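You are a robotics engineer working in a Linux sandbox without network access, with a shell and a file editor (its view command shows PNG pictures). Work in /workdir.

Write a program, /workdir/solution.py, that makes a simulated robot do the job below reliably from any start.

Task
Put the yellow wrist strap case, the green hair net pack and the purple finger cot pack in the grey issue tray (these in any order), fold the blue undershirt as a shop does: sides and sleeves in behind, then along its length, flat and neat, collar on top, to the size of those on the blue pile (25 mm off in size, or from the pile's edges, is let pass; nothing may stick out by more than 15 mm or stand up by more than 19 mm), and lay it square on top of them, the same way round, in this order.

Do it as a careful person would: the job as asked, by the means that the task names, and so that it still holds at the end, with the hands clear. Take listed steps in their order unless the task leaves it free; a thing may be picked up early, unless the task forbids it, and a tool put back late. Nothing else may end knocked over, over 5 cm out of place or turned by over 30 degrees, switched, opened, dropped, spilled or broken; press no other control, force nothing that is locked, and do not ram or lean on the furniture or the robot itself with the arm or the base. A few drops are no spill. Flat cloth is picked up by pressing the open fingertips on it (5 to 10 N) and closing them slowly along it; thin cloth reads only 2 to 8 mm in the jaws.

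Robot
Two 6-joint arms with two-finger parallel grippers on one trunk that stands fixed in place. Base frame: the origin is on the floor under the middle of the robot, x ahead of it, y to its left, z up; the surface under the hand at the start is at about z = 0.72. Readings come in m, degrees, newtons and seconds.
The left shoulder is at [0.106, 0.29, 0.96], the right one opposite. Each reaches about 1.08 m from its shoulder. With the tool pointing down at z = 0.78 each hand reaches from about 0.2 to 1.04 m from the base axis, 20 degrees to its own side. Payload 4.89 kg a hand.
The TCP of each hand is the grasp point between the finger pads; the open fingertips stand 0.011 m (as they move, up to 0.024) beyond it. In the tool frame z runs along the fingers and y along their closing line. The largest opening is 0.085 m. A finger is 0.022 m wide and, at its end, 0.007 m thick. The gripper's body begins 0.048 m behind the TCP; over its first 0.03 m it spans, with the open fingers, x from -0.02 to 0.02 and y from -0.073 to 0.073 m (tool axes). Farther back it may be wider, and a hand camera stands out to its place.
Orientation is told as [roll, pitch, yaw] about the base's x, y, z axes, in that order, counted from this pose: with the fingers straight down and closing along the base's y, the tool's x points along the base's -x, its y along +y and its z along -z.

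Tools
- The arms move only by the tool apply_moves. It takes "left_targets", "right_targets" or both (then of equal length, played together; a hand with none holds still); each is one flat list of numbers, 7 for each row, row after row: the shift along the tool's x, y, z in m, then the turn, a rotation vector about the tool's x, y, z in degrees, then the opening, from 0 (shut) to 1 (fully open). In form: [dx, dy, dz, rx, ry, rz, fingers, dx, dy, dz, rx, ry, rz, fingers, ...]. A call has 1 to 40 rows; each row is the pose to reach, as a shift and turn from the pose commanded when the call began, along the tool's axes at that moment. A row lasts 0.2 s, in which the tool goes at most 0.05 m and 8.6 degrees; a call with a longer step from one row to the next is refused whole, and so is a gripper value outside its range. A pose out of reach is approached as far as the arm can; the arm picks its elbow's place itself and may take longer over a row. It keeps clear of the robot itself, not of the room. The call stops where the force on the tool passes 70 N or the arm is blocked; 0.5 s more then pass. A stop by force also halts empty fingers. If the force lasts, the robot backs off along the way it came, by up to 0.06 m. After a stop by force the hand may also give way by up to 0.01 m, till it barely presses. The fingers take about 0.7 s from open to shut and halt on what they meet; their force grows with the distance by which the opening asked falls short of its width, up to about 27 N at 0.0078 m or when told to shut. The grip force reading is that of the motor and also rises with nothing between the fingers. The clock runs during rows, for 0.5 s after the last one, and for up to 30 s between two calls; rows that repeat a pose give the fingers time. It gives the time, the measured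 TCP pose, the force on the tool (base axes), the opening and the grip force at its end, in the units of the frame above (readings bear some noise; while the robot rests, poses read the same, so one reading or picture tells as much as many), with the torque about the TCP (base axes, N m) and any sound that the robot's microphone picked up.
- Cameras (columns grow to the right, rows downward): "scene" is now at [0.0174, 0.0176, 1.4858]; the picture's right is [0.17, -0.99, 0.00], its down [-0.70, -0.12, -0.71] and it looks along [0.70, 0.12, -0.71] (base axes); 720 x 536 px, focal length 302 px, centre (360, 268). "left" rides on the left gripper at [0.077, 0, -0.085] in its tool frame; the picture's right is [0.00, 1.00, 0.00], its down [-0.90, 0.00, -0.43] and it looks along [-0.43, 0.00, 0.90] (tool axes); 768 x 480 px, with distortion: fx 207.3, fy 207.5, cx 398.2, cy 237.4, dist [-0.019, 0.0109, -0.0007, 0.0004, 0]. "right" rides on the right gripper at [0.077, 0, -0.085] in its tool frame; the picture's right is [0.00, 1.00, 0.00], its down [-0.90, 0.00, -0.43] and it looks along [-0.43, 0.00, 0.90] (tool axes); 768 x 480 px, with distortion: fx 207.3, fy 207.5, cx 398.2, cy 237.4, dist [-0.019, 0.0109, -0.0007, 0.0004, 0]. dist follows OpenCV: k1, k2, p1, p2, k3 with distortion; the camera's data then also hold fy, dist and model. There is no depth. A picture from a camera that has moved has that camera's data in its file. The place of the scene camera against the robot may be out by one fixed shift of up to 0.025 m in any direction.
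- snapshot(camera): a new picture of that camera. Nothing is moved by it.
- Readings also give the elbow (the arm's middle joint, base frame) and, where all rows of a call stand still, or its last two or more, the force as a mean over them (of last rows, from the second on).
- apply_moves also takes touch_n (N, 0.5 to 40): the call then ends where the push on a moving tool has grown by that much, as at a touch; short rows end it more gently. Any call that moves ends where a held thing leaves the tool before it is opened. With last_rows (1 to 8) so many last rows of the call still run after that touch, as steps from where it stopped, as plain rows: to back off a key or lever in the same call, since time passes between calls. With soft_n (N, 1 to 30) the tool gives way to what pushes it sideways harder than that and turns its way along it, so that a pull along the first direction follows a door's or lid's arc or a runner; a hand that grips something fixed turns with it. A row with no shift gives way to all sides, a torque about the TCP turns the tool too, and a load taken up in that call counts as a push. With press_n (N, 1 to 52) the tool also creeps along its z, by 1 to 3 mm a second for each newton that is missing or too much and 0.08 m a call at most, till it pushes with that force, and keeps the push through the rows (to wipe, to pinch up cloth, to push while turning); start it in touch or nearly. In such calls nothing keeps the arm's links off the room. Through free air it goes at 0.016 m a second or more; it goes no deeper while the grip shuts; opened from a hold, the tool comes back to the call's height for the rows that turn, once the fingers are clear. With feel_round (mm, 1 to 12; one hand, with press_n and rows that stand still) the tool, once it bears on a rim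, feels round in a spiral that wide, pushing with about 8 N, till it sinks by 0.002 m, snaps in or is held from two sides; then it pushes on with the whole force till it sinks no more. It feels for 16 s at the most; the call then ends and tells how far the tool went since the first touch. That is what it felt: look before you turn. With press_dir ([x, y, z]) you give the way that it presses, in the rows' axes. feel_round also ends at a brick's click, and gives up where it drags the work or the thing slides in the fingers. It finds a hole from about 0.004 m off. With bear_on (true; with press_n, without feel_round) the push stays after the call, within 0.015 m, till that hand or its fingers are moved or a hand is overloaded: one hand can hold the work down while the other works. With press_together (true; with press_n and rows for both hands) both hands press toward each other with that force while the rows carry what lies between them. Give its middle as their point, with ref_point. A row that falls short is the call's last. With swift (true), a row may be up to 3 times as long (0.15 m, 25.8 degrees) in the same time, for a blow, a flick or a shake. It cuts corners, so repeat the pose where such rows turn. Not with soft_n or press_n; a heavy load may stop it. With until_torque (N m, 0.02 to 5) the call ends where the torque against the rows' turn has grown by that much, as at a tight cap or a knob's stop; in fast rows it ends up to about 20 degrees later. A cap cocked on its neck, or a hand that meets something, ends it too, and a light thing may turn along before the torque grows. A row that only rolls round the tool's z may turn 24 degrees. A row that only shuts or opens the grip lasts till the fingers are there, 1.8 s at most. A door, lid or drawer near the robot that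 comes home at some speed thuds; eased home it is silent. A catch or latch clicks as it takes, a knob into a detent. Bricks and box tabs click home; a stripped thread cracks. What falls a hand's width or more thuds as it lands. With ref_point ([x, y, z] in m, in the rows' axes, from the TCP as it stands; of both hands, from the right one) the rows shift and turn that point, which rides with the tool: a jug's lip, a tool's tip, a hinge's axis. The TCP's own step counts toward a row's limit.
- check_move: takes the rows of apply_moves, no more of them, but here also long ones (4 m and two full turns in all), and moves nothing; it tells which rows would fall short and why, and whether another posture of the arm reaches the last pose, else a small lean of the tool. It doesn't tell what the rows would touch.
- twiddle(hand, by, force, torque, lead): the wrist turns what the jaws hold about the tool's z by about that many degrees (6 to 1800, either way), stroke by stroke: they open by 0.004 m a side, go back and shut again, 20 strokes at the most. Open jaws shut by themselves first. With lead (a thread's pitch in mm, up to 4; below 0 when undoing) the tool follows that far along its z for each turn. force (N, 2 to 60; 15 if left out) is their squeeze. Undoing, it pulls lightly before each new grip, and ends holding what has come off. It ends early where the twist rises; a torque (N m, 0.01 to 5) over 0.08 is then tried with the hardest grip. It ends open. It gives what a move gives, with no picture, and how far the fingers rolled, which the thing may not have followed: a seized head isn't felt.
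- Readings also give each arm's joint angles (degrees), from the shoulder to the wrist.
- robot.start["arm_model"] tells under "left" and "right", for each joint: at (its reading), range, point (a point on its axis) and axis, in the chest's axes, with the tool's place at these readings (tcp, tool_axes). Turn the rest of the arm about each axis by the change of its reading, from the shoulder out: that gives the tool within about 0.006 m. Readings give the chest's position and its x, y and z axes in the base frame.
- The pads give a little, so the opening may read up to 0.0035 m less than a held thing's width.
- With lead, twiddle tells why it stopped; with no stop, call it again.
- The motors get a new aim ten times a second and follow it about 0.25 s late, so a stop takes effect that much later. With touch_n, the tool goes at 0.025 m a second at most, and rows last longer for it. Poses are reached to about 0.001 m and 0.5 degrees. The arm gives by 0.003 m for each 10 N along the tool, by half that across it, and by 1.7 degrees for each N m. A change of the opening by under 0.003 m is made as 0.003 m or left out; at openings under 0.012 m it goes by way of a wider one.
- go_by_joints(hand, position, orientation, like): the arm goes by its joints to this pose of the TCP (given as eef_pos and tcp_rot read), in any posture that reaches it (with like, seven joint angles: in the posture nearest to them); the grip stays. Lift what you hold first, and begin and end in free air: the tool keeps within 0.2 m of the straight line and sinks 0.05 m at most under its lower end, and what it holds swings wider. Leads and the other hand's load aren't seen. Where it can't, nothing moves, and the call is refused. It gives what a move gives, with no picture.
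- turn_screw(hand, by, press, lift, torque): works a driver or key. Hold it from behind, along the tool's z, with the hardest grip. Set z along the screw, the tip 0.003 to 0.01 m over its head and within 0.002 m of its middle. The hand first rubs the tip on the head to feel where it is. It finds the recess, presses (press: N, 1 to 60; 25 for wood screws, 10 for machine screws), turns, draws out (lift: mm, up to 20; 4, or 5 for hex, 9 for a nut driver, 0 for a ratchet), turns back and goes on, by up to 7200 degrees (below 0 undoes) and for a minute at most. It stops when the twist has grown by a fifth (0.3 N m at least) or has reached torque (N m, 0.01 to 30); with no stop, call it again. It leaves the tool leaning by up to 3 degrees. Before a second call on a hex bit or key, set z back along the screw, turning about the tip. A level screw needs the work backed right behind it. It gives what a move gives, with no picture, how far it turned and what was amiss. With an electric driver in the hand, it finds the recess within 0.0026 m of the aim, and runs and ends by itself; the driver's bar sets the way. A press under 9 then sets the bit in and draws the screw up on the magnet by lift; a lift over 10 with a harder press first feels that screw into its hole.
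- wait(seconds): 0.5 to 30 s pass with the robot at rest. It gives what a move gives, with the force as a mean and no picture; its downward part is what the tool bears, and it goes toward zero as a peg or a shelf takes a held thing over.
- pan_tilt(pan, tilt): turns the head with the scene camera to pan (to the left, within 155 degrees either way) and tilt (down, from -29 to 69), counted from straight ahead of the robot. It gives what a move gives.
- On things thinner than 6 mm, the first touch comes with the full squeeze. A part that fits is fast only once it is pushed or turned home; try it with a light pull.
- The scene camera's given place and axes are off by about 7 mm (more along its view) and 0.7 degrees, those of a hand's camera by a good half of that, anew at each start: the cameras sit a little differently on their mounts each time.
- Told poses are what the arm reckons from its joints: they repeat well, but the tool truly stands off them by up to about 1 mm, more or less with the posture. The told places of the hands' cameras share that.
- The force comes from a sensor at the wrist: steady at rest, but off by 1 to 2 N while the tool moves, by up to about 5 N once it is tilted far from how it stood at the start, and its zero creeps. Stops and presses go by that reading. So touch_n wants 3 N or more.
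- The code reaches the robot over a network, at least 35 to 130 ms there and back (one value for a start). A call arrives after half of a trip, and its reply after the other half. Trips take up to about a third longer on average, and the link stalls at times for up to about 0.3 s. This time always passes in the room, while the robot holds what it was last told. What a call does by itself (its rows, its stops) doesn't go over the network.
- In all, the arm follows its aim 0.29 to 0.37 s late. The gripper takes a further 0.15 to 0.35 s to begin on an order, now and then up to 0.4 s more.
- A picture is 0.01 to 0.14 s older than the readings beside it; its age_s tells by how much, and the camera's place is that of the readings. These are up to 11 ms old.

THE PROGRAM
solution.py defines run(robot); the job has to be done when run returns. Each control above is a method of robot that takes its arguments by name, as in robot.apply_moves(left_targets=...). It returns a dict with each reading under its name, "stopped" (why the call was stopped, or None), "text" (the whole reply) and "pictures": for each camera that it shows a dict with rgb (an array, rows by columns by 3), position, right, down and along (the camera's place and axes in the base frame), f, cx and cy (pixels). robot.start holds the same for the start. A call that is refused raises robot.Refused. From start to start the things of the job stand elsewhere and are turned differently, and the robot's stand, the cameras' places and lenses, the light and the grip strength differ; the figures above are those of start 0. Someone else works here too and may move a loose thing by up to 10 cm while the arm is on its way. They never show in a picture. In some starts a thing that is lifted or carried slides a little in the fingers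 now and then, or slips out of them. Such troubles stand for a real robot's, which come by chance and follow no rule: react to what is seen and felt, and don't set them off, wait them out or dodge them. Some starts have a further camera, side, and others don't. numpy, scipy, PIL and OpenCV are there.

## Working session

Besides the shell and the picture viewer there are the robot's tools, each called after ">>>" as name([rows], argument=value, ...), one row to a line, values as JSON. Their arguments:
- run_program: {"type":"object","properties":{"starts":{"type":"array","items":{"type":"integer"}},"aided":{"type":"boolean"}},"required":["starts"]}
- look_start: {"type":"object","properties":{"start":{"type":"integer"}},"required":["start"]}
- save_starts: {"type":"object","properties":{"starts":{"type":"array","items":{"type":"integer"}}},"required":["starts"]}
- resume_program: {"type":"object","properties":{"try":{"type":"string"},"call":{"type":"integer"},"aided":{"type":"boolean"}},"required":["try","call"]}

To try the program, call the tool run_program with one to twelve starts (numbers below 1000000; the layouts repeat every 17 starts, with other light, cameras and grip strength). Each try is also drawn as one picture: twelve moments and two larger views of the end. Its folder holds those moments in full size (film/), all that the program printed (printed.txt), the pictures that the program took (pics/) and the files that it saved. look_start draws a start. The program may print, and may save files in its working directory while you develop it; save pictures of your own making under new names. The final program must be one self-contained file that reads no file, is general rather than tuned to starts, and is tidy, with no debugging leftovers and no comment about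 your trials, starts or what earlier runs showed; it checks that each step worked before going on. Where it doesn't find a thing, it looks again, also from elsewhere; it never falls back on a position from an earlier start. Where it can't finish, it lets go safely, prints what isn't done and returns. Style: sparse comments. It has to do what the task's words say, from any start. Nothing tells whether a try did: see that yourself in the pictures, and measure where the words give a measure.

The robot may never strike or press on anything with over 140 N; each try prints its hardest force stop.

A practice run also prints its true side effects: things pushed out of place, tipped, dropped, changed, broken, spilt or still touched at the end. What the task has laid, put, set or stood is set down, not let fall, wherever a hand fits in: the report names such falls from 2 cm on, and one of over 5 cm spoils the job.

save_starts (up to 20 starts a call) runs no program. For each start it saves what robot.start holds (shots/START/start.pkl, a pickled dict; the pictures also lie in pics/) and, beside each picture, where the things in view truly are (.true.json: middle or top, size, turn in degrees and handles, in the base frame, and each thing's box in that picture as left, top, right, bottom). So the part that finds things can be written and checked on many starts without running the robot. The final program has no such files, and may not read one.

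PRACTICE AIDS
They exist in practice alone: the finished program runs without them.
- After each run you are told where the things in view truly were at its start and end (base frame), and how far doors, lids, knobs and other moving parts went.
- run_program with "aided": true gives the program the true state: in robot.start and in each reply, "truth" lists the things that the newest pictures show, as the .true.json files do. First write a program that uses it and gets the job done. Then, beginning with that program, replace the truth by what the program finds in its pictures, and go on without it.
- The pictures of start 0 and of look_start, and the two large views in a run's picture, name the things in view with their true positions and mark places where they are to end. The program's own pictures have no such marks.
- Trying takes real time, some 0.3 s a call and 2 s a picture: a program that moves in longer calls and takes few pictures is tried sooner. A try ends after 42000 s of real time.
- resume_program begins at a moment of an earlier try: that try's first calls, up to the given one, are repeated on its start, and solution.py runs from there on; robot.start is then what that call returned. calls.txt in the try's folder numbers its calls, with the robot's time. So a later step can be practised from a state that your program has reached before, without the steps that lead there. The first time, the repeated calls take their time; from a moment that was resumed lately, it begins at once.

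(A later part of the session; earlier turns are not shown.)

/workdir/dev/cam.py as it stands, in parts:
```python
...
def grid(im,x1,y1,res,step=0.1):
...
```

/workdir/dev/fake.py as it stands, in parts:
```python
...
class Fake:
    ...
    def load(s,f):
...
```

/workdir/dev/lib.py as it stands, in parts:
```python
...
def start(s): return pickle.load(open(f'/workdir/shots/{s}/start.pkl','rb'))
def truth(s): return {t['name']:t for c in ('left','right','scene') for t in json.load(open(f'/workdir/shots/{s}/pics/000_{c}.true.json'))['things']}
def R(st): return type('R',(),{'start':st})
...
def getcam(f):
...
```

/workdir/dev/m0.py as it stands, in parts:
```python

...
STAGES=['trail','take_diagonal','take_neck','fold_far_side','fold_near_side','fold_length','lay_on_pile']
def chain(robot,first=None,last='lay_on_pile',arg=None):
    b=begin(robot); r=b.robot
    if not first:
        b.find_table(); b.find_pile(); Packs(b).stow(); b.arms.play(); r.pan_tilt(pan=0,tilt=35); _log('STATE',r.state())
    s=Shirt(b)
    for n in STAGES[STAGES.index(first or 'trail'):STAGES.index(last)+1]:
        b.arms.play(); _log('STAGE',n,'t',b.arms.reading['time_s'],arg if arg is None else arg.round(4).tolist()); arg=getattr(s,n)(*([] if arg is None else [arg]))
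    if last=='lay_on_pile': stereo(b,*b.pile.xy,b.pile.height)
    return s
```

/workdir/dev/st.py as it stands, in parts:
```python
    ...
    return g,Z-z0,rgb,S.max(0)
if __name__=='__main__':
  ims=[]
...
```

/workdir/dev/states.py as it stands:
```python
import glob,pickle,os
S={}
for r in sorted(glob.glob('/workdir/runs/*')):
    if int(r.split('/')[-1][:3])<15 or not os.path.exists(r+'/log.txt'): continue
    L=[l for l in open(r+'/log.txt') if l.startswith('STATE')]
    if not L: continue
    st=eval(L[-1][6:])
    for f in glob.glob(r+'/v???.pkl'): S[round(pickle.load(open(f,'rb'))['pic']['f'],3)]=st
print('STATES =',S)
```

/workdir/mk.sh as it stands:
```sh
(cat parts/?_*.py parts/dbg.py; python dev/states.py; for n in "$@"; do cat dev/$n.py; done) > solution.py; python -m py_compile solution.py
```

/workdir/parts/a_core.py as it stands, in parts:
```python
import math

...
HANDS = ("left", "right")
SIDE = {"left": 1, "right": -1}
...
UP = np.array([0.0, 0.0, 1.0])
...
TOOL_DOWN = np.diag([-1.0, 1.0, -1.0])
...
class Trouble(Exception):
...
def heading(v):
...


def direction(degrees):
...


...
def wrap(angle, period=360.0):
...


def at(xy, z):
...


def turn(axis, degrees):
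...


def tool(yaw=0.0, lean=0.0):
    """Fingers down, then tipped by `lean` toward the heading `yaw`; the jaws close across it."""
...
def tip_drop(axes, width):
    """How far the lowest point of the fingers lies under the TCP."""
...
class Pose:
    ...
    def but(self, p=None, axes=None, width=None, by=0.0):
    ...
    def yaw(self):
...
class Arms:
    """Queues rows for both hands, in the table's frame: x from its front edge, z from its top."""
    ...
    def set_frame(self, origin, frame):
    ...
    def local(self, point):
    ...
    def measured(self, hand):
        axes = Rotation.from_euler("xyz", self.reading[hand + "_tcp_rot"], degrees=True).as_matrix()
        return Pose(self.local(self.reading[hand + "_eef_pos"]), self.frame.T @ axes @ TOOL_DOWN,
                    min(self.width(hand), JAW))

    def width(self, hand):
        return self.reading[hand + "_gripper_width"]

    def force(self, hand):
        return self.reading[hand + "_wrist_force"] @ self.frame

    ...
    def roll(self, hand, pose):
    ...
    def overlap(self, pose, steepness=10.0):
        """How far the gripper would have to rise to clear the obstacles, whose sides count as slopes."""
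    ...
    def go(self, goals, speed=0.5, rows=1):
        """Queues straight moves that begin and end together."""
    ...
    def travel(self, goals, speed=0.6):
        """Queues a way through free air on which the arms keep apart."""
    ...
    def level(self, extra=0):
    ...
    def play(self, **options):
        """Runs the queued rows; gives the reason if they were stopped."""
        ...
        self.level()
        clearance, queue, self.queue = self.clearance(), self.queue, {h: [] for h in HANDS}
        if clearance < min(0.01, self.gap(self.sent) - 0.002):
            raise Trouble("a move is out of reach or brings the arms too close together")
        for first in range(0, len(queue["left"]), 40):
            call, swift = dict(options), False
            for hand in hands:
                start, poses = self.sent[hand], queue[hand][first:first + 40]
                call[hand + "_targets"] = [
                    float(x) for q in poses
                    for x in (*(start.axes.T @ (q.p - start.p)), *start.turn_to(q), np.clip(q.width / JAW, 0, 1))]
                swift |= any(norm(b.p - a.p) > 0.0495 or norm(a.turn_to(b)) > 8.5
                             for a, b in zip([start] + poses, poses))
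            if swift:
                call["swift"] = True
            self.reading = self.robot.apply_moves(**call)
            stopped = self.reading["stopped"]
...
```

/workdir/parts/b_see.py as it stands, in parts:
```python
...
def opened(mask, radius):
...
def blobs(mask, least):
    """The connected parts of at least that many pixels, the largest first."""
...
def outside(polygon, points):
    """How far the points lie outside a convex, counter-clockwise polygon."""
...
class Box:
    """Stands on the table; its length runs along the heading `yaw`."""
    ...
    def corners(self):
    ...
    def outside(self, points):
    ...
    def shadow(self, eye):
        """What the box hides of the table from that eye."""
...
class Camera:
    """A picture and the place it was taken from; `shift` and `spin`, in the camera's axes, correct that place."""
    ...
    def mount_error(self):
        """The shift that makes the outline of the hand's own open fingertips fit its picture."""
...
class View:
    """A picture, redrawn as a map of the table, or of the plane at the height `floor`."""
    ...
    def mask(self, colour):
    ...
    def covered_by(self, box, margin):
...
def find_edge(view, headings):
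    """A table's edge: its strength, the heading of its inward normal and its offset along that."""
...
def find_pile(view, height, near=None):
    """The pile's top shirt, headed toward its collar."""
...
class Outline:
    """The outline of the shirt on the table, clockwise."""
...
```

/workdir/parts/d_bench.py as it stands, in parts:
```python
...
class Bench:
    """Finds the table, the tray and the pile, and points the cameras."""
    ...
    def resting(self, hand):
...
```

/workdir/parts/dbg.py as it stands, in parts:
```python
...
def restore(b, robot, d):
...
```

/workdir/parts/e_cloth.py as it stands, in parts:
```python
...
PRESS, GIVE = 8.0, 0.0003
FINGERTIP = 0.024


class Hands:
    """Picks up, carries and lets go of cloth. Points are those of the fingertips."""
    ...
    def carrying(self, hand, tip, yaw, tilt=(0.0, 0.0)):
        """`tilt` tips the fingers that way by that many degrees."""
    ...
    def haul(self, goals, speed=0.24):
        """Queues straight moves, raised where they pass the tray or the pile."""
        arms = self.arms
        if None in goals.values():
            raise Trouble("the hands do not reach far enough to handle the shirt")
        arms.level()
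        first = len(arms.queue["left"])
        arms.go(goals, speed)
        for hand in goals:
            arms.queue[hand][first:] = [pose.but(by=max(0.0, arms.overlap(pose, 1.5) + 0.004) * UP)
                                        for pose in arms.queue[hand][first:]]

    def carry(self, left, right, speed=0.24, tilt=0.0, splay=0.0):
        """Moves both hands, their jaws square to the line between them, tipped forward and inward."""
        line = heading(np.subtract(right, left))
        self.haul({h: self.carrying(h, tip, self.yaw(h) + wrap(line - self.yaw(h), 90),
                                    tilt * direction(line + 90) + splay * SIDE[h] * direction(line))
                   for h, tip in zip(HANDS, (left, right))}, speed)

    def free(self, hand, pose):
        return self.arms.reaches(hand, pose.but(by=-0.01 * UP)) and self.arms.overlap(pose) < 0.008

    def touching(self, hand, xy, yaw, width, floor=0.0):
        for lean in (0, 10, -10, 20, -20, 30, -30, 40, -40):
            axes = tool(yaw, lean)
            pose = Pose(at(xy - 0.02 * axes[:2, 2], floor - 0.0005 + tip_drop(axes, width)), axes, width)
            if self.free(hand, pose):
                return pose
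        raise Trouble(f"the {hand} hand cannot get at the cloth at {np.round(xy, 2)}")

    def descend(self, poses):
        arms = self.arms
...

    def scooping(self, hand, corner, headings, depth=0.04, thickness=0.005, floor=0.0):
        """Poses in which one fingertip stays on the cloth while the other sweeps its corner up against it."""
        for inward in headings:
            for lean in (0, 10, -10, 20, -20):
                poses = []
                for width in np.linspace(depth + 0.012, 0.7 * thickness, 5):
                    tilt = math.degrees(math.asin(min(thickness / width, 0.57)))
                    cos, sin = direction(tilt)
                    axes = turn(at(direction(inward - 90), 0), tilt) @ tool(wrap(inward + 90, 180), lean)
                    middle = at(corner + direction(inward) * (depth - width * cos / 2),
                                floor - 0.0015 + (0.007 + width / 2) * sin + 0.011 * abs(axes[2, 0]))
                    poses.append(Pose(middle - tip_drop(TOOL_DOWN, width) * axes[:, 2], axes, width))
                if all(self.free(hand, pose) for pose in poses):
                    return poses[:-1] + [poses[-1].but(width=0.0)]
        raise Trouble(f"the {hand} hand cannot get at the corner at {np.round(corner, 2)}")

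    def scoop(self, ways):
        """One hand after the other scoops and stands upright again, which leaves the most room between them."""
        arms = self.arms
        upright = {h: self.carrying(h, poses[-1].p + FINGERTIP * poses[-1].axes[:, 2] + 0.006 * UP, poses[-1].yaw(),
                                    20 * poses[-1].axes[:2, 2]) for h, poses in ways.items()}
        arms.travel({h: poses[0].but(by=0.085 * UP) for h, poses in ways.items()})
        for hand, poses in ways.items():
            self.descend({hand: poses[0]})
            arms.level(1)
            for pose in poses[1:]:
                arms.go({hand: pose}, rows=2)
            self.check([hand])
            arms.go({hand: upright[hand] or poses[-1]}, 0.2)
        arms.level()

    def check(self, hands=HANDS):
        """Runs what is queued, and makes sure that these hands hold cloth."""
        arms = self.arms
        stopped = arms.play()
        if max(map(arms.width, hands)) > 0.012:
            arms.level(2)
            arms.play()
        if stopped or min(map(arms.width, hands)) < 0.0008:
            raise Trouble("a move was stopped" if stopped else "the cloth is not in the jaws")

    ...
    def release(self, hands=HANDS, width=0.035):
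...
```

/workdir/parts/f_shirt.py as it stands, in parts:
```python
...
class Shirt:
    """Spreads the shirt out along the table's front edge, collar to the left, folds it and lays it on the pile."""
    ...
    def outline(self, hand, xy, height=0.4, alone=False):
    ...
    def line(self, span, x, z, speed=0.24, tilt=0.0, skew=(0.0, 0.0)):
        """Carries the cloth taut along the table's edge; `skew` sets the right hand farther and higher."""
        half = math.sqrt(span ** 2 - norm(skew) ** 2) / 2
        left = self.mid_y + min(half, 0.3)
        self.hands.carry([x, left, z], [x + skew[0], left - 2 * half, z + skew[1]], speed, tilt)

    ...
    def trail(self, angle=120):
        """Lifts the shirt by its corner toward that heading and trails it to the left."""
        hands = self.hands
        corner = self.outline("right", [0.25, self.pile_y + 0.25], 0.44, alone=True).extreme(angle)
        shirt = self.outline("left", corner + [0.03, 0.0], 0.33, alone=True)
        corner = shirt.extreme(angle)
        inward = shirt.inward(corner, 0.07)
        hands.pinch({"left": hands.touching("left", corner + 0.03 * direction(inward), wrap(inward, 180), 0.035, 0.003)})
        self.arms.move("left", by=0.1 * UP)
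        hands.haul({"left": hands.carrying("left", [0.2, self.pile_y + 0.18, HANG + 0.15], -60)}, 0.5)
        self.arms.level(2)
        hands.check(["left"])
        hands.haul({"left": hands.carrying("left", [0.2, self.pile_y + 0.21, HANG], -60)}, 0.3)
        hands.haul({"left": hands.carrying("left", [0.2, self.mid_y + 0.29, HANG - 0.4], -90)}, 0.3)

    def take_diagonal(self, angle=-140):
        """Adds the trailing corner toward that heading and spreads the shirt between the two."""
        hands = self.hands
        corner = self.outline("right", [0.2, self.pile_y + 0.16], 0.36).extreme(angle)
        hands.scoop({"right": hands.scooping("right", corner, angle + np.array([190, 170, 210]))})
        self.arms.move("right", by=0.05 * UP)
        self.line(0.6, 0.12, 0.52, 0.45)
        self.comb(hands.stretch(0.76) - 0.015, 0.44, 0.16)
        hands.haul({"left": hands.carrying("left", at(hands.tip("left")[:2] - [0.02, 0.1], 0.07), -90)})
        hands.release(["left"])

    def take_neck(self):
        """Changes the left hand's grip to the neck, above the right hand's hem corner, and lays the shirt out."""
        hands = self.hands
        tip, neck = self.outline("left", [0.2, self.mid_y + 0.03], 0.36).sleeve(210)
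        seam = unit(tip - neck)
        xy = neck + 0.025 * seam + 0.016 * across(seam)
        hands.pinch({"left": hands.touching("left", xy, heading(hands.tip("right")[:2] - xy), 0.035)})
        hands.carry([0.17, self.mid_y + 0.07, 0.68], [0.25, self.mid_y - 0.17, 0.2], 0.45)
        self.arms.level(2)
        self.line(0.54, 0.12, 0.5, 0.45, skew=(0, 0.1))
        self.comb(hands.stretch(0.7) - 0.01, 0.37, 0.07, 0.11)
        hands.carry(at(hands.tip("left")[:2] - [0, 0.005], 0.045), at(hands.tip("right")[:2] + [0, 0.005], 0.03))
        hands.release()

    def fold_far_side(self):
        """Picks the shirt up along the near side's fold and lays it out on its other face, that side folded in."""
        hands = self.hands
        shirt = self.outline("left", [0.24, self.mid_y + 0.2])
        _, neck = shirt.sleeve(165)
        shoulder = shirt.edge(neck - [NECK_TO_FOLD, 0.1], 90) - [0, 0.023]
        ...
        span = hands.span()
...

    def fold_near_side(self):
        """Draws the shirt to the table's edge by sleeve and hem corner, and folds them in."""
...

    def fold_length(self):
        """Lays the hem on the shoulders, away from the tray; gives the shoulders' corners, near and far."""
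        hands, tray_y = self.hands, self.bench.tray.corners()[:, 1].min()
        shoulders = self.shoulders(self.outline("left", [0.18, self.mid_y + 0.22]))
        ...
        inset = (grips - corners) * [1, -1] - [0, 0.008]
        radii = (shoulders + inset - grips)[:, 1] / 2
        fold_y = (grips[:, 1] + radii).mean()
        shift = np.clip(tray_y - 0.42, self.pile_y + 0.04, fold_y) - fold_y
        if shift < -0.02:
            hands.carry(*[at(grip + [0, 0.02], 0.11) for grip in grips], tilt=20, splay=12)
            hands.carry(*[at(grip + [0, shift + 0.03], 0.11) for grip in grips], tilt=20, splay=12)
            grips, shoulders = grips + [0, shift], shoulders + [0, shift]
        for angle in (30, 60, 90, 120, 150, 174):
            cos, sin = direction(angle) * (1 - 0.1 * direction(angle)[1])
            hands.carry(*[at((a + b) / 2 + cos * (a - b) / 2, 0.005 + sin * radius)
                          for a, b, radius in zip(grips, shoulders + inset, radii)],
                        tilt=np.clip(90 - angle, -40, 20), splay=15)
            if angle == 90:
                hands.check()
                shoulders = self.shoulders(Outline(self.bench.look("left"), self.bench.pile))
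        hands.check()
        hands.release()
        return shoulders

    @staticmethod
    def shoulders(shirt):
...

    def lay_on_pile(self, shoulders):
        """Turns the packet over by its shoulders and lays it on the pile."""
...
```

```bash
cd /workdir/dev && cat > mklay.py <<'E'
from lib import *
out={}
for s in range(17):
    st=start(s); a=Arms(R(st)); T=truth(s)
    sh=Camera(a,'right',st['pictures']['right']).mount_error(); v=View(Camera(a,'right',st['pictures']['right'],sh),(-0.1,1.1),(-0.9,0.7)); sc,an,d=find_edge(v,np.arange(-70,70,0.5))
    a.set_frame(a.origin+at(direction(an)*d,0),turn(UP,an)); E=[find_edge(View(Camera(a,c,st['pictures'][c]),x=(0,0.6),y=(0.2,0.9)),[-90]) for c in ('right','scene','left')]
    L=-E[0][2] if s!=14 else -E[2][2]
    t=T['blue undershirt']; tr=a.local(T['tray']['top']); P=None
    for c in ('right','scene'): P=P or find_pile(View(Camera(a,c,st['pictures'][c])),0.057)
    if not P:
        pts=[]
        for c in ('right','scene'):
            v=View(Camera(a,c,st['pictures'][c])); m=blobs(opened(v.mask('blue'),3)&(v.grid[...,1]<L-0.83),500)
            if m: p,tt=v.outline(m[0]); pts.append((v.eye,p[tt]))
        f=optimize.least_squares(lambda q:np.concatenate([outside(Box(*q,0.34,0.271,0.057).shadow(e),p) for e,p in pts]),[0.3,L-1.07,0],x_scale=[1,1,1000],loss='soft_l1',f_scale=0.003); P=Box(*f.x,0.34,0.271,0.057)
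    out[s]=dict(origin=a.origin,frame=a.frame,left_end=L,tray=[*tr[:2],wrap(T['tray']['yaw']-an+90,180),0.204,0.134,0.035],pile=[*P.xy,P.yaw,0.34,0.271,0.057],shift={h:[0,0,0] for h in HANDS},heap=a.local(t['centre'])[:2])
    print(s,np.round(out[s]['pile'][:3],2),[(round(e[0],1),round(-e[2],2)) for e in E if e[2]])
pickle.dump(out,open('layouts.pkl','wb'))
E
python mklay.py
cat > kin.py <<'E'
"""kin.py [layouts] [first stage]: the shirt's moves on a kinematic dummy with recorded outlines"""
from lib import *
import os,copy,traceback
LAY=pickle.load(open('layouts.pkl','rb')); TD=TOOL_DOWN
class Dummy:
    def __init__(s,st): s.start=s.l=dict(st,stopped=None)
    def apply_moves(s,**kw):
        l=dict(s.l)
        for h in HANDS:
            if h+'_targets' in kw:
                q=np.array(kw[h+'_targets'][-7:]); n=len(kw[h+'_targets'])//7; A=Rotation.from_euler('xyz',l[h+'_tcp_rot'],degrees=True).as_matrix()@TD
                if 'touch_n' in kw: q[:3]*=0.6
                l[h+'_eef_pos']=l[h+'_eef_pos']+A@q[:3]; l[h+'_tcp_rot']=Rotation.from_matrix(A@Rotation.from_rotvec(q[3:6],degrees=True).as_matrix()@TD).as_euler('xyz',degrees=True)
                l[h+'_gripper_width']=round(max(q[6]*0.085,0.009),4); l[h+'_wrist_force']=np.array([0,0,8.])
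        l['time_s']=round(l['time_s']+0.5+0.2*n,1); s.l=l; return l
REC={}
def rec(k):
    if k not in REC: c=getcam(('038_18',k)); REC[k]=View(c),c.b.pile
    return REC[k]
def moved(k,d,cut=None):
    v,p=rec(k); v=copy.copy(v)
    if cut is not None: v.cool=np.where(v.grid[...,1]<cut,0,v.cool)
    v.cool=np.where(v.covered_by(p,0.02),0,v.cool); d=np.float32(d); v.grid=v.grid+d; v.corner=v.corner+d; v.eye=v.eye+at(d,0); return v
exec(open('m0.py').read().split('def chain')[0])
if __name__=='__main__':
  for s in eval(sys.argv[1]) if sys.argv[1:] else range(17):
    d=LAY[s]; b=restore(Bench.__new__(Bench),Dummy(start(s)),d); a=b.arms; a.travel({h:b.resting(h) for h in HANDS}); a.play(); S=Shirt(b); out=[]; open('log.txt','w')
    def look(name,**w):
        dy=[0,S.mid_y-0.011]; r=name=='right'
        return {'trail':lambda:moved(22,d['heap']-LAY[1]['heap']),'take_diagonal':lambda:moved(24,dy),'take_neck':lambda:moved(25,dy),'fold_far_side':lambda:moved(26+r,dy),'fold_near_side':lambda:moved(28+r,dy),'fold_length':lambda:moved(30+r,[0,dy[1]+getattr(S,'shift',0)]),'lay_on_pile':lambda:moved(30,[0,dy[1]+getattr(S,'shift',0)],0.015)}[n]()
    b.look=look; b.measure_pile=lambda:None; arg=None; t0=time.time()
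    for n in STAGES[STAGES.index((sys.argv+['trail']*2)[2] if len(sys.argv)>2 else 'trail'):]:
        try: arg=getattr(S,n)(*([] if arg is None else [arg])); a.play()
        except Trouble as e:
            out.append((n,[f'{q.name}:{q.lineno-OFF}' if q.name in STAGES else q.name for OFF in [sum(len(open(f).readlines()) for f in sorted(glob.glob('/workdir/parts/[a-e]_*.py')))] for q in traceback.extract_tb(e.__traceback__)[1:4]],str(e)[:45],open('log.txt').read().split('] ',1)[-1].replace('array','').replace(' ','').strip())); open('log.txt','w')
            if n in('fold_length','lay_on_pile'): break
            b.robot.l=dict(start(s),stopped=None); a.reading=b.robot.l; a.queue={h:[] for h in HANDS}; a.set_frame(a.origin,a.frame)
    print(s,'mid %.2f'%S.mid_y,'t',a.reading['time_s'],'cpu %.0f'%(time.time()-t0),*out)
E
cd .. && python - <<'E'
s=open('parts/e_cloth.py').read()
a=s.index("    def scooping(self"); b=s.index("    def check(")
s=s[:a]+'''    def scooping(self, hand, corner, headings, depth=0.04, thickness=0.005, floor=0.0):
        """Ways in which one fingertip stays on the cloth while the other sweeps its corner up against it."""
        ways = []
        for rank, inward in enumerate(headings):
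            for lean in (0, 10, -10, 20, -20):
                poses = []
                for width in np.linspace(depth + 0.012, 0.7 * thickness, 5):
                    tilt = math.degrees(math.asin(min(thickness / width, 0.57)))
                    cos, sin = direction(tilt)
                    axes = turn(at(direction(inward - 90), 0), tilt) @ tool(wrap(inward + 90, 180), lean)
                    middle = at(corner + direction(inward) * (depth - width * cos / 2),
                                floor - 0.0015 + (0.007 + width / 2) * sin + 0.011 * abs(axes[2, 0]))
                    poses.append(Pose(middle - tip_drop(TOOL_DOWN, width) * axes[:, 2], axes, width))
                upright = self.carrying(hand, middle + 0.006 * UP, poses[0].yaw(), lean * direction(poses[0].yaw()))
                if upright and all(self.free(hand, pose) for pose in poses):
                    poses[-1].width = 0.0
                    ways.append((abs(lean) + 12 * rank, [poses[0].but(by=0.07 * UP)] + poses + [upright]))
        if not ways:
            raise Trouble(f"the {hand} hand cannot get at the corner at {np.round(corner, 2)}")
        return ways

    def scoop(self, options):
        """One hand after the other scoops and stands upright again, in ways that leave room between the arms."""
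        arms = self.arms

        def cost(choice):
            poses, gap = {h: arms.pose(h) for h in HANDS} | {h: way[0] for h, (_, way) in zip(options, choice)}, 0.03
            for hand, (_, way) in zip(options, choice):
                for poses[hand] in (way[0], *way[-2:]):
                    gap = min(gap, arms.gap(poses))
            return sum(rank for rank, _ in choice) - 2000 * gap

        ways = {h: way for h, (_, way) in zip(options, min(itertools.product(*options.values()), key=cost))}
        arms.travel({h: way[0] for h, way in ways.items()})
        for hand, way in ways.items():
            self.descend({hand: way[1]})
            arms.level(1)
            for pose in way[2:-1]:
                arms.go({hand: pose}, rows=2)
            self.check([hand])
            arms.go({hand: way[-1]}, 0.2)
            arms.level()

'''+s[b:]
open('parts/e_cloth.py','w').write(s)
s=open('parts/a_core.py').read()
s=s.replace("import math","import itertools\nimport math")
open('parts/a_core.py','w').write(s)
s=open('parts/f_shirt.py').read()
s=s.replace("np.clip(90 - angle, -40, 20)","np.clip(80 - angle, -40, 0)").replace(", tilt=20, splay=12)",", splay=12)").replace("        if shift < -0.02:\n","        if shift < -0.02:\n            self.shift = shift\n")
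open('parts/f_shirt.py','w').write(s)
E
cd dev; python kin.py '[0,1,2,3,4,5,6,7,8,9,10,11,12,15,16]'
```

```text
0 [  0.32  -0.51 -19.43] [(np.float64(7.3), np.float64(0.57)), (np.float64(3.9), np.float64(0.57)), (np.float64(9.2), np.float64(0.57))]
1 [ 0.36 -0.51 -1.68] [(np.float64(5.6), np.float64(0.57)), (np.float64(6.7), np.float64(0.57)), (np.float64(8.9), np.float64(0.57))]
2 [  0.28  -0.4  -13.33] [(np.float64(5.6), np.float64(0.62)), (np.float64(7.3), np.float64(0.61)), (np.float64(11.3), np.float64(0.63))]
3 [ 0.31 -0.56  0.37] [(np.float64(7.2), np.float64(0.55)), (np.float64(4.3), np.float64(0.54)), (np.float64(9.1), np.float64(0.56))]
4 [ 0.3  -0.5  -2.93] [(np.float64(8.4), np.float64(0.63)), (np.float64(11.5), np.float64(0.6)), (np.float64(11.5), np.float64(0.62))]
5 [ 0.29 -0.38 -5.45] [(np.float64(6.9), np.float64(0.62)), (np.float64(4.5), np.float64(0.63)), (np.float64(8.3), np.float64(0.62))]
6 [ 0.37 -0.41  2.17] [(np.float64(7.4), np.float64(0.62)), (np.float64(4.6), np.float64(0.62)), (np.float64(11.0), np.float64(0.61))]
7 [ 0.23 -0.46  0.49] [(np.float64(6.5), np.float64(0.57)), (np.float64(4.2), np.float64(0.56)), (np.float64(9.2), np.float64(0.58))]
8 [  0.33  -0.45 -18.14] [(np.float64(6.3), np.float64(0.63)), (np.float64(3.5), np.float64(0.62)), (np.float64(8.0), np.float64(0.63))]
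9 [  0.3   -0.46 -17.07] [(np.float64(8.6), np.float64(0.57)), (np.float64(1.9), np.float64(0.32)), (np.float64(5.2), np.float64(0.57))]
10 [ 0.27 -0.56  6.77] [(np.float64(6.7), np.float64(0.62)), (np.float64(3.2), np.float64(0.61)), (np.float64(5.0), np.float64(0.62))]
11 [ 0.28 -0.44 16.83] [(np.float64(7.5), np.float64(0.62)), (np.float64(9.6), np.float64(0.58)), (np.float64(12.2), np.float64(0.61))]
12 [ 0.29 -0.57 17.53] [(np.float64(8.2), np.float64(0.55)), (np.float64(2.5), np.float64(0.28)), (np.float64(5.8), np.float64(0.56))]
13 [ 0.31 -0.57 -4.93] [(np.float64(3.3), np.float64(0.57)), (np.float64(11.5), np.float64(0.56)), (np.float64(1.9), np.float64(0.89))]
14 [ 0.29 -0.57  4.97] [(np.float64(1.2), np.float64(0.26)), (np.float64(2.4), np.float64(0.62)), (np.float64(8.8), np.float64(0.62))]
15 [ 0.25 -0.39 11.98] [(np.float64(6.1), np.float64(0.68)), (np.float64(4.2), np.float64(0.65)), (np.float64(7.8), np.float64(0.67))]
16 [  0.35  -0.36 -16.3 ] [(np.float64(7.8), np.float64(0.66)), (np.float64(7.2), np.float64(0.64)), (np.float64(11.1), np.float64(0.67))]
0 mid 0.07 t 44.2 cpu 2 ('take_diagonal', ['take_diagonal:58', 'stretch', '_spyplay'], 'a move is out of reach or brings the arms too', "('left',([0.12,0.45,0.544]),([0.,-0.,-1.]),True,105)('right',([0.12,-0.31,0.544]),([0.,-0.,-1.]),True,-2)") ('take_neck', ['take_neck:71', 'line', 'carry'], 'the hands do not reach far enough to handle t', '') ('fold_length', ['fold_length:136', 'carry', 'haul'], 'the hands do not reach far enough to handle t', '')
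1 mid 0.02 t 88.4 cpu 2 ('fold_length', ['fold_length:144', 'check', '_spyplay'], 'a move is out of reach or brings the arms too', "('left',([0.037,-0.279,0.261]),([0.26,-0.,-0.97]),True,-49)('right',([0.288,-0.279,0.26]),([-0.26,0.,-0.97]),True,0)")
2 mid 0.17 t 60.1 cpu 2 ('take_diagonal', ['take_diagonal:58', 'stretch', '_spyplay'], 'a move is out of reach or brings the arms too', "('left',([0.12,0.547,0.544]),([0.,-0.,-1.]),True,114)('right',([0.12,-0.213,0.544]),([0.,-0.,-1.]),True,7)") ('fold_length', ['fold_length:144', 'check', '_spyplay'], 'a move is out of reach or brings the arms too', "('left',([0.03,-0.274,0.168]),([0.26,0.,-0.97]),True,-46)('right',([0.289,-0.273,0.167]),([-0.26,-0.,-0.97]),True,1)")
3 mid -0.03 t 88.0 cpu 2 ('fold_length', ['fold_length:144', 'check', '_spyplay'], 'a move is out of reach or brings the arms too', "('left',([0.034,-0.388,0.26]),([0.35,-0.12,-0.93]),True,-53)('right',([0.288,-0.391,0.26]),([-0.26,0.,-0.97]),True,-7)")
4 mid 0.04 t 111.3 cpu 2 ('lay_on_pile', ['lay_on_pile:189', 'hang', 'carry'], 'the hands do not reach far enough to handle t', '')
5 mid 0.17 t 10.0 cpu 1 ('take_diagonal', ['take_diagonal:58', 'stretch', '_spyplay'], 'a move is out of reach or brings the arms too', "('left',([0.12,0.548,0.544]),([0.,-0.,-1.]),True,118)('right',([0.12,-0.212,0.544]),([0.,0.,-1.]),True,8)") ('fold_near_side', ['fold_near_side:116', 'carry', 'haul'], 'the hands do not reach far enough to handle t', '') ('fold_length', ['fold_length:144', 'check', '_spyplay'], 'a move is out of reach or brings the arms too', "('left',([0.037,-0.321,0.261]),([0.26,-0.,-0.97]),True,-53)('right',([0.288,-0.321,0.26]),([-0.26,0.,-0.97]),True,-3)")
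6 mid 0.13 t 89.0 cpu 2 ('fold_length', ['fold_length:144', 'check', '_spyplay'], 'a move is out of reach or brings the arms too', "('left',([0.037,-0.246,0.261]),([0.26,-0.,-0.97]),True,-50)('right',([0.288,-0.246,0.26]),([-0.26,0.,-0.97]),True,3)")
7 mid 0.07 t 88.8 cpu 1 ('fold_length', ['fold_length:144', 'check', '_spyplay'], 'a move is out of reach or brings the arms too', "('left',([0.036,-0.351,0.261]),([0.29,-0.04,-0.96]),True,-52)('right',([0.288,-0.352,0.26]),([-0.26,0.,-0.97]),True,-5)")
8 mid 0.13 t 89.2 cpu 1 ('fold_length', ['fold_length:144', 'check', '_spyplay'], 'a move is out of reach or brings the arms too', "('left',([0.039,-0.255,0.271]),([0.26,-0.06,-0.96]),True,-49)('right',([0.288,-0.255,0.27]),([-0.26,-0.06,-0.96]),True,4)")
9 mid 0.11 t 44.2 cpu 1 ('take_diagonal', ['take_diagonal:58', 'stretch', '_spyplay'], 'a move is out of reach or brings the arms too', "('left',([0.12,0.491,0.544]),([-0.,0.,-1.]),True,111)('right',([0.12,-0.269,0.544]),([0.,-0.,-1.]),True,2)") ('take_neck', ['take_neck:72', 'stretch', '_spyplay'], 'a move is out of reach or brings the arms too', "('left',([0.12,0.455,0.509]),([-0.,-0.,-1.]),True,107)('right',([0.119,-0.233,0.639]),([0.05,0.01,-1.]),True,5)") ('fold_length', ['fold_length:144', 'check', '_spyplay'], 'a move is out of reach or brings the arms too', "('left',([0.037,-0.333,0.261]),([0.26,-0.,-0.97]),True,-51)('right',([0.288,-0.333,0.26]),([-0.26,0.,-0.97]),True,-3)")
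10 mid -0.01 t 88.2 cpu 1 ('fold_length', ['fold_length:144', 'check', '_spyplay'], 'a move is out of reach or brings the arms too', "('left',([0.037,-0.257,0.261]),([0.26,-0.,-0.97]),True,-50)('right',([0.288,-0.257,0.26]),([-0.26,0.,-0.97]),True,2)")
11 mid 0.13 t 89.2 cpu 2 ('fold_length', ['fold_length:144', 'check', '_spyplay'], 'a move is out of reach or brings the arms too', "('left',([0.039,-0.236,0.271]),([0.26,-0.06,-0.96]),True,-48)('right',([0.288,-0.236,0.27]),([-0.26,-0.06,-0.96]),True,5)")
12 mid 0.00 t 88.0 cpu 2 ('fold_length', ['fold_length:144', 'check', '_spyplay'], 'a move is out of reach or brings the arms too', "('left',([0.037,-0.302,0.261]),([0.26,-0.,-0.97]),True,-50)('right',([0.288,-0.302,0.26]),([-0.26,0.,-0.97]),True,-1)")
15 mid 0.17 t 9.8 cpu 2 ('fold_near_side', ['fold_near_side:116', 'carry', 'haul'], 'the hands do not reach far enough to handle t', '') ('fold_length', ['fold_length:144', 'check', '_spyplay'], 'a move is out of reach or brings the arms too', "('left',([0.039,-0.243,0.271]),([0.26,-0.06,-0.96]),True,-49)('right',([0.288,-0.243,0.27]),([-0.26,-0.06,-0.96]),True,5)")
16 mid 0.22 t 10.0 cpu 3 ('take_diagonal', ['take_diagonal:58', 'stretch', '_spyplay'], 'a move is out of reach or brings the arms too', "('left',([0.12,0.595,0.544]),([0.,-0.,-1.]),True,123)('right',([0.12,-0.165,0.544]),([0.,-0.,-1.]),True,13)") ('fold_near_side', ['fold_near_side:116', 'carry', 'haul'], 'the hands do not reach far enough to handle t', '') ('fold_length', ['fold_length:144', 'check', '_spyplay'], 'a move is out of reach or brings the arms too', "('left',([0.037,-0.263,0.261]),([0.26,-0.,-0.97]),True,-50)('right',([0.288,-0.264,0.26]),([-0.26,0.,-0.97]),True,2)")
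```

```bash
cd /workdir/dev && python - <<'E'
from kin import *
for s in (5,16):
  b=restore(Bench.__new__(Bench),Dummy(start(s)),LAY[s]); h=Hands(b.arms)
  for yaw in (-90,0,90):
    for y in (0.3,0.37,0.43):
        print(s,yaw,y,[ (lambda p:p and (round(math.degrees(math.asin(p.axes[0,2]))),round(b.arms.roll('left',p))))(h.carrying('left',[x,y,0.022],yaw,(20,0))) for x in (-0.24,-0.2,-0.16,-0.12,-0.08,0)])
E
```

```text
5 -90 0.3 [None, (-25, 95), (-16, 94), (-10, 94), (-1, 93), (17, 92)]
5 -90 0.37 [None, None, (-19, 116), (-11, 112), (-3, 109), (11, 105)]
5 -90 0.43 [None, None, (-15, 133), (-10, 127), (-4, 122), (12, 115)]
5 0 0.3 [None, (-25, 5), (-16, 4), (-10, 4), (-1, 3), (17, 2)]
5 0 0.37 [None, None, (-19, 26), (-11, 22), (-3, 19), (11, 15)]
5 0 0.43 [None, None, (-15, 43), (-10, 37), (-4, 32), (12, 25)]
5 90 0.3 [None, (-25, -85), (-16, -86), (-10, -86), (-1, -87), (17, -88)]
5 90 0.37 [None, None, (-19, -64), (-11, -68), (-3, -71), (11, -75)]
5 90 0.43 [None, None, (-15, -47), (-10, -53), (-4, -58), (12, -65)]
16 -90 0.3 [None, (-25, 95), (-16, 94), (-10, 94), (-1, 93), (17, 92)]
16 -90 0.37 [None, None, (-21, 116), (-11, 112), (-6, 109), (11, 105)]
16 -90 0.43 [None, None, (-15, 134), (-10, 127), (-4, 122), (12, 116)]
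16 0 0.3 [None, (-25, 5), (-16, 4), (-10, 4), (-1, 3), (17, 2)]
16 0 0.37 [None, None, (-21, 26), (-11, 22), (-6, 19), (11, 15)]
16 0 0.43 [None, None, (-15, 44), (-10, 37), (-4, 32), (12, 26)]
16 90 0.3 [None, (-25, -85), (-16, -86), (-10, -86), (-1, -87), (17, -88)]
16 90 0.37 [None, None, (-21, -64), (-11, -68), (-6, -71), (11, -75)]
16 90 0.43 [None, None, (-15, -46), (-10, -53), (-4, -58), (12, -64)]
```

View /workdir/runs/038_start18/film.png

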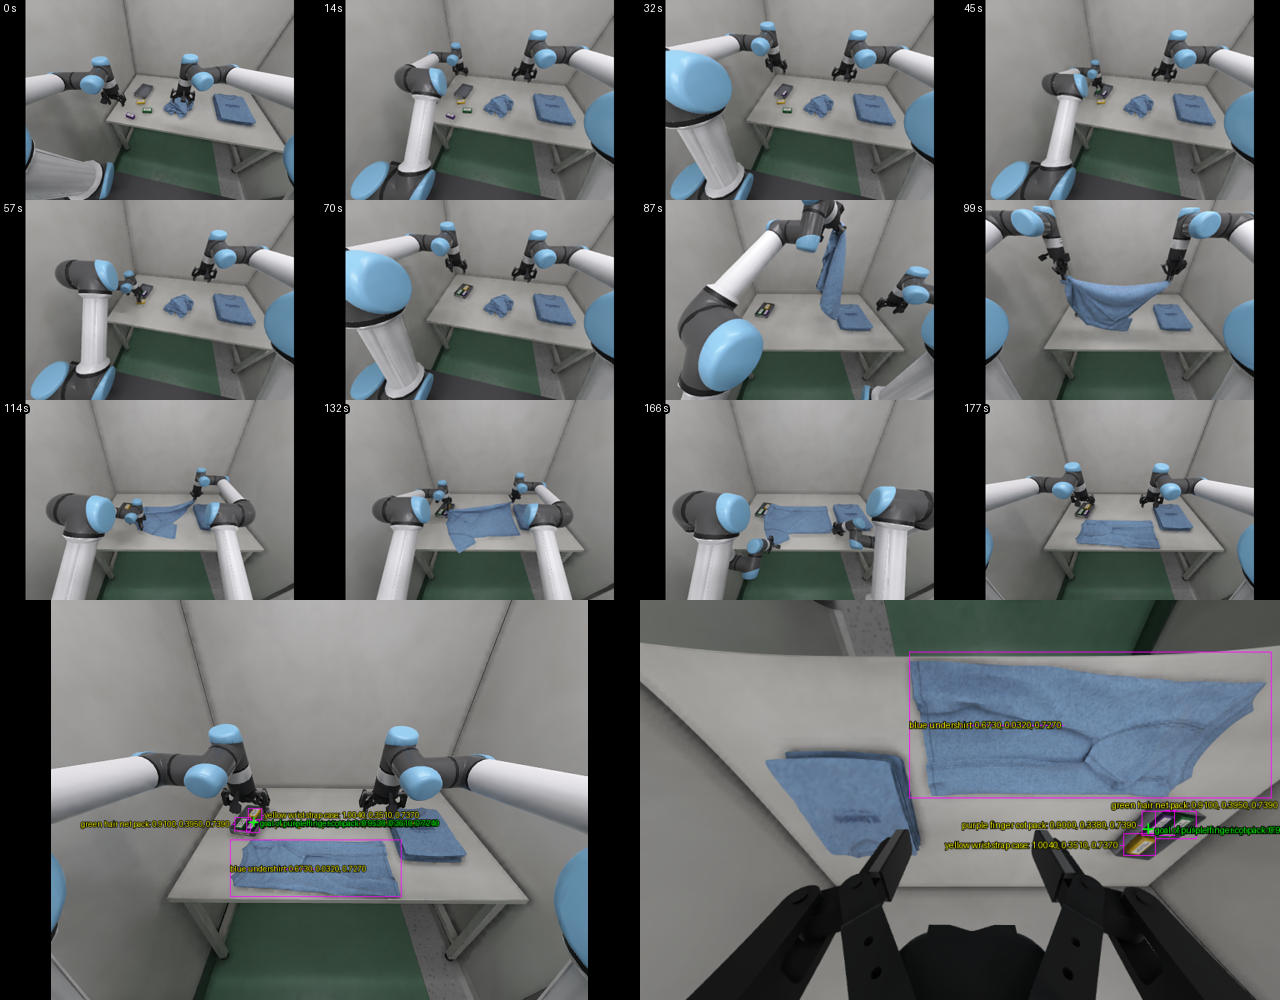

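```bash
cd /workdir && python - <<'E'
s=open('parts/e_cloth.py').read()
a=s.index("    def carry(self"); b=s.index("    def free(")
s=s[:a]+'''    def carry(self, left, right, speed=0.24, tilt=0.0, splay=0.0):
        """Moves both hands, their jaws square to the line between them, tipped forward and inward."""
        line, best = heading(np.subtract(right, left)), (-math.inf, {"left": None})

        @functools.cache
        def option(hand, extra):
            pose = self.carrying(hand, left if hand == "left" else right, self.yaw(hand) + wrap(line - self.yaw(hand), 90),
                                 tilt * direction(line + 90) + splay * SIDE[hand] * direction(line) + extra)
            return pose and self.raised(pose)

        for extras in EXTRA_TILTS:
            poses = {h: option(h, extra) for h, extra in zip(HANDS, extras)}
            if all(poses.values()):
                best = max(best, (self.arms.gap(poses), poses), key=lambda b: b[0])
            if best[0] > 0.025:
                break
        self.haul(best[1], speed)

'''+s[b:]
s=s.replace('''            arms.queue[hand][first:] = [pose.but(by=max(0.0, arms.overlap(pose, 1.5) + 0.004) * UP)
                                        for pose in arms.queue[hand][first:]]
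''','''            arms.queue[hand][first:] = map(self.raised, arms.queue[hand][first:])

    def raised(self, pose):
        return pose.but(by=max(0.0, self.arms.overlap(pose, 1.5) + 0.004) * UP)
''').replace("FINGERTIP = 0.024\n","FINGERTIP = 0.024\nEXTRA_TILTS = sorted(itertools.product(itertools.product((0, -12, 12, -26, 26), repeat=2), repeat=2), key=norm)\n")
open('parts/e_cloth.py','w').write(s)
s=open('parts/a_core.py').read()
s=s.replace("import itertools","import functools\nimport itertools")
open('parts/a_core.py','w').write(s)
s=open('parts/f_shirt.py').read()
s=s.replace("left = self.mid_y + min(half, 0.3)","left = self.mid_y + min(half, 0.3 if z < 0.45 else 0.22)")
a=s.index("        radii = (shoulders"); b=s.index("    @staticmethod")
s=s[:a]+'''        radii = (shoulders + inset - grips)[:, 1] / 2
        room = (grips[:, 1] + radii).mean() - self.pile_y - 0.03
        shift = next((y for y in np.arange(0, room, 0.02) if self.bench.tray.outside(shoulders[1] + [0.01, 0.02 - y]) > 0.05), room)
        if shift:
            self.shift = -shift
            hands.carry(*[at(grip + [0, 0.09], 0.2) for grip in grips], tilt=-15)
            grips, shoulders = grips - [0, shift], shoulders - [0, shift]
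            hands.carry(*[at(grip + [0, 0.08], 0.2) for grip in grips], tilt=-15)
        for part, rise, tilt in ((0.25, 0.68, -10), (0.5, 0.9, -10), (0.73, 0.79, -30), (0.91, 0.48, -40), (1, 0.1, -40)):
            hands.carry(*[at(a + part * (b - a), 0.005 + rise * radius)
                          for a, b, radius in zip(grips, shoulders + inset, radii)], tilt=tilt, splay=8)
            if part == 0.5:
                hands.check()
                shoulders = self.shoulders(Outline(self.bench.look("left"), self.bench.pile))
        hands.check()
        hands.release()
        return shoulders

'''+s[b:]
s=s.replace("hands, tray_y = self.hands, self.bench.tray.corners()[:, 1].min()","hands = self.hands")
open('parts/f_shirt.py','w').write(s)
E
cd dev; python kin.py '[0,1,2,3,4,5,6,7,8,9,10,11,12,15,16]'
```

```text
0 mid 0.07 t 92.3 cpu 2 ('fold_length', ['fold_length:139', 'carry', 'haul'], 'the hands do not reach far enough to handle t', '')
1 mid 0.02 t 120.4 cpu 2
2 mid 0.17 t 120.6 cpu 2
3 mid -0.03 t 120.0 cpu 2
4 mid 0.04 t 120.2 cpu 2
5 mid 0.17 t 92.7 cpu 2 ('fold_length', ['fold_length:139', 'carry', 'haul'], 'the hands do not reach far enough to handle t', '')
6 mid 0.13 t 120.8 cpu 2
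7 mid 0.07 t 98.4 cpu 3 ('lay_on_pile', ['lay_on_pile:162', 'scooping'], 'the left hand cannot get at the corner at [0.', '')
8 mid 0.13 t 99.2 cpu 2 ('lay_on_pile', ['lay_on_pile:163', 'scooping'], 'the right hand cannot get at the corner at [0', '')
9 mid 0.11 t 92.3 cpu 3 ('fold_length', ['fold_length:139', 'carry', 'haul'], 'the hands do not reach far enough to handle t', '')
10 mid -0.01 t 119.8 cpu 3
11 mid 0.13 t 92.7 cpu 3 ('fold_length', ['fold_length:139', 'carry', 'haul'], 'the hands do not reach far enough to handle t', '')
12 mid 0.00 t 120.2 cpu 2
15 mid 0.17 t 92.9 cpu 2 ('fold_length', ['fold_length:139', 'carry', 'haul'], 'the hands do not reach far enough to handle t', '')
16 mid 0.22 t 93.3 cpu 2 ('fold_length', ['fold_length:139', 'carry', 'haul'], 'the hands do not reach far enough to handle t', '')
```

```bash
cd /workdir && python - <<'E'
s=open('parts/f_shirt.py').read()
a=s.index("        radii = (shoulders"); b=s.index("    @staticmethod")
s=s[:a]+'''        lengths = shoulders + inset - grips

        def hold(part, rise, tilt):
            hands.carry(*[at(goal - (1 - part) * way, 0.005 + rise * way[1] / 2)
                          for goal, way in zip(shoulders + inset, lengths)], tilt=tilt, splay=8)

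        hold(0.25, 0.68, -10)
        for _ in range(3):
            room = shoulders[1, 1] - self.pile_y - 0.33
            shift = next((y for y in np.arange(max(0, shoulders[1, 1] - 0.28), room, 0.01)
                          if self.bench.tray.outside(shoulders[1] + [0.01, 0.02 - y]) > 0.075), room)
            if shift > 0.015:
                self.shift = getattr(self, "shift", 0) - shift
                hold(0.35, 1.45, -10)
                shoulders = shoulders - [0, shift]
                hold(0.35, 1.45, -10)
            hold(0.45, 1.0, -10)
            hands.check()
            shoulders = self.shoulders(Outline(self.bench.look("left"), self.bench.pile))
            if shift <= 0.015:
                break
        for stage in ((0.55, 0.93, -15), (0.73, 0.79, -30), (0.91, 0.48, -40), (1, 0.1, -40)):
            hold(*stage)
        hands.check()
        hands.release()
        return shoulders

'''+s[b:]
open('parts/f_shirt.py','w').write(s)
E
cd dev; python kin.py '[0,1,2,3,4,5,6,7,8,9,10,11,12,15,16]'; cd ..; sh mk.sh m0 m1
```

```text
0 mid 0.07 t 122.5 cpu 5
1 mid 0.02 t 121.9 cpu 4
2 mid 0.17 t 122.1 cpu 4
3 mid -0.03 t 121.7 cpu 3
4 mid 0.04 t 121.3 cpu 3
5 mid 0.17 t 121.7 cpu 3
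6 mid 0.13 t 122.1 cpu 2
7 mid 0.07 t 121.3 cpu 2
8 mid 0.13 t 122.3 cpu 2
9 mid 0.11 t 122.1 cpu 3
10 mid -0.01 t 121.5 cpu 2
11 mid 0.13 t 122.7 cpu 3
12 mid 0.00 t 122.1 cpu 3
15 mid 0.17 t 122.3 cpu 2
16 mid 0.22 t 122.5 cpu 2
```

>>> run_program(starts=[38,24], aided=true)

```text
start 38: the program ran to its end; ended at 248 s after 135 calls; force stops 0; side effects: undershirt is still touched; picture: runs/039_start38/film.png
truly, at the start (base frame, m): yellow wrist strap case middle [0.678, 0.432, 0.733], turned -84.0 degrees; tray top [0.888, 0.401, 0.724], turned -123.0 degrees; green hair net pack middle [0.568, 0.374, 0.735], turned -91.0 degrees; purple finger cot pack middle [0.488, 0.367, 0.735], turned 80.0 degrees; blue undershirt middle [0.69, -0.026, 0.759], its own corners (two of the hem, then the upper outer ends) [[0.561, 0.005, 0.722], [0.642, -0.012, 0.722], [0.684, -0.095, 0.721], [0.598, 0.087, 0.721]], the middle of its top edge [0.811, -0.023, 0.722], 14% lying open
truly, at the end (base frame, m): yellow wrist strap case middle [0.923, 0.375, 0.737], turned -35.0 degrees; tray top [0.888, 0.401, 0.724], turned -123.0 degrees; green hair net pack middle [0.861, 0.449, 0.739], turned -34.0 degrees; purple finger cot pack middle [0.814, 0.399, 0.739], turned 134.0 degrees; blue undershirt middle [0.729, -0.495, 0.792], its own corners (two of the hem, then the upper outer ends) [[0.903, -0.337, 0.798], [0.842, -0.571, 0.793], [0.717, -0.418, 0.784], [0.728, -0.528, 0.797]], the middle of its top edge [0.887, -0.513, 0.801], 27% lying open; folded blue undershirt middle [0.791, -0.489, 0.769], turned -89.0 degrees; folded blue undershirt middle [0.804, -0.488, 0.749], turned -90.0 degrees; folded blue undershirt middle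 [0.798, -0.485, 0.729], turned -93.0 degrees
wall 14:09:27

start 24: the program ran to its end; ended at 181 s after 110 calls; force stops 0; side effects: none; picture: runs/039_start24/film.png
truly, at the start (base frame, m): yellow wrist strap case middle [0.718, 0.284, 0.733], turned -87.0 degrees; tray top [0.879, 0.271, 0.724], turned -91.0 degrees; green hair net pack middle [0.648, 0.294, 0.735], turned -87.0 degrees; purple finger cot pack middle [0.656, 0.42, 0.735], turned -103.0 degrees; blue undershirt middle [0.732, -0.147, 0.759], its own corners (two of the hem, then the upper outer ends) [[0.628, -0.066, 0.722], [0.695, -0.114, 0.722], [0.698, -0.208, 0.721], [0.696, -0.007, 0.721]], the middle of its top edge [0.844, -0.195, 0.722], 14% lying open
truly, at the end (base frame, m): yellow wrist strap case middle [0.931, 0.273, 0.737], turned -1.0 degrees; tray top [0.879, 0.272, 0.724], turned -91.0 degrees; green hair net pack middle [0.836, 0.301, 0.739], turned -1.0 degrees; purple finger cot pack middle [0.833, 0.244, 0.739], turned 179.0 degrees; blue undershirt middle [0.658, 0.086, 0.727], its own corners (two of the hem, then the upper outer ends) [[0.802, -0.277, 0.734], [0.672, -0.231, 0.734], [0.745, 0.29, 0.746], [0.608, 0.217, 0.725]], the middle of its top edge [0.658, 0.39, 0.722], 50% lying open; grey issue tray middle [0.879, 0.272, 0.737], turned -91.0 degrees; folded blue undershirt middle [0.753, -0.463, 0.769], turned -89.0 degrees
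wall 14:09:27
```

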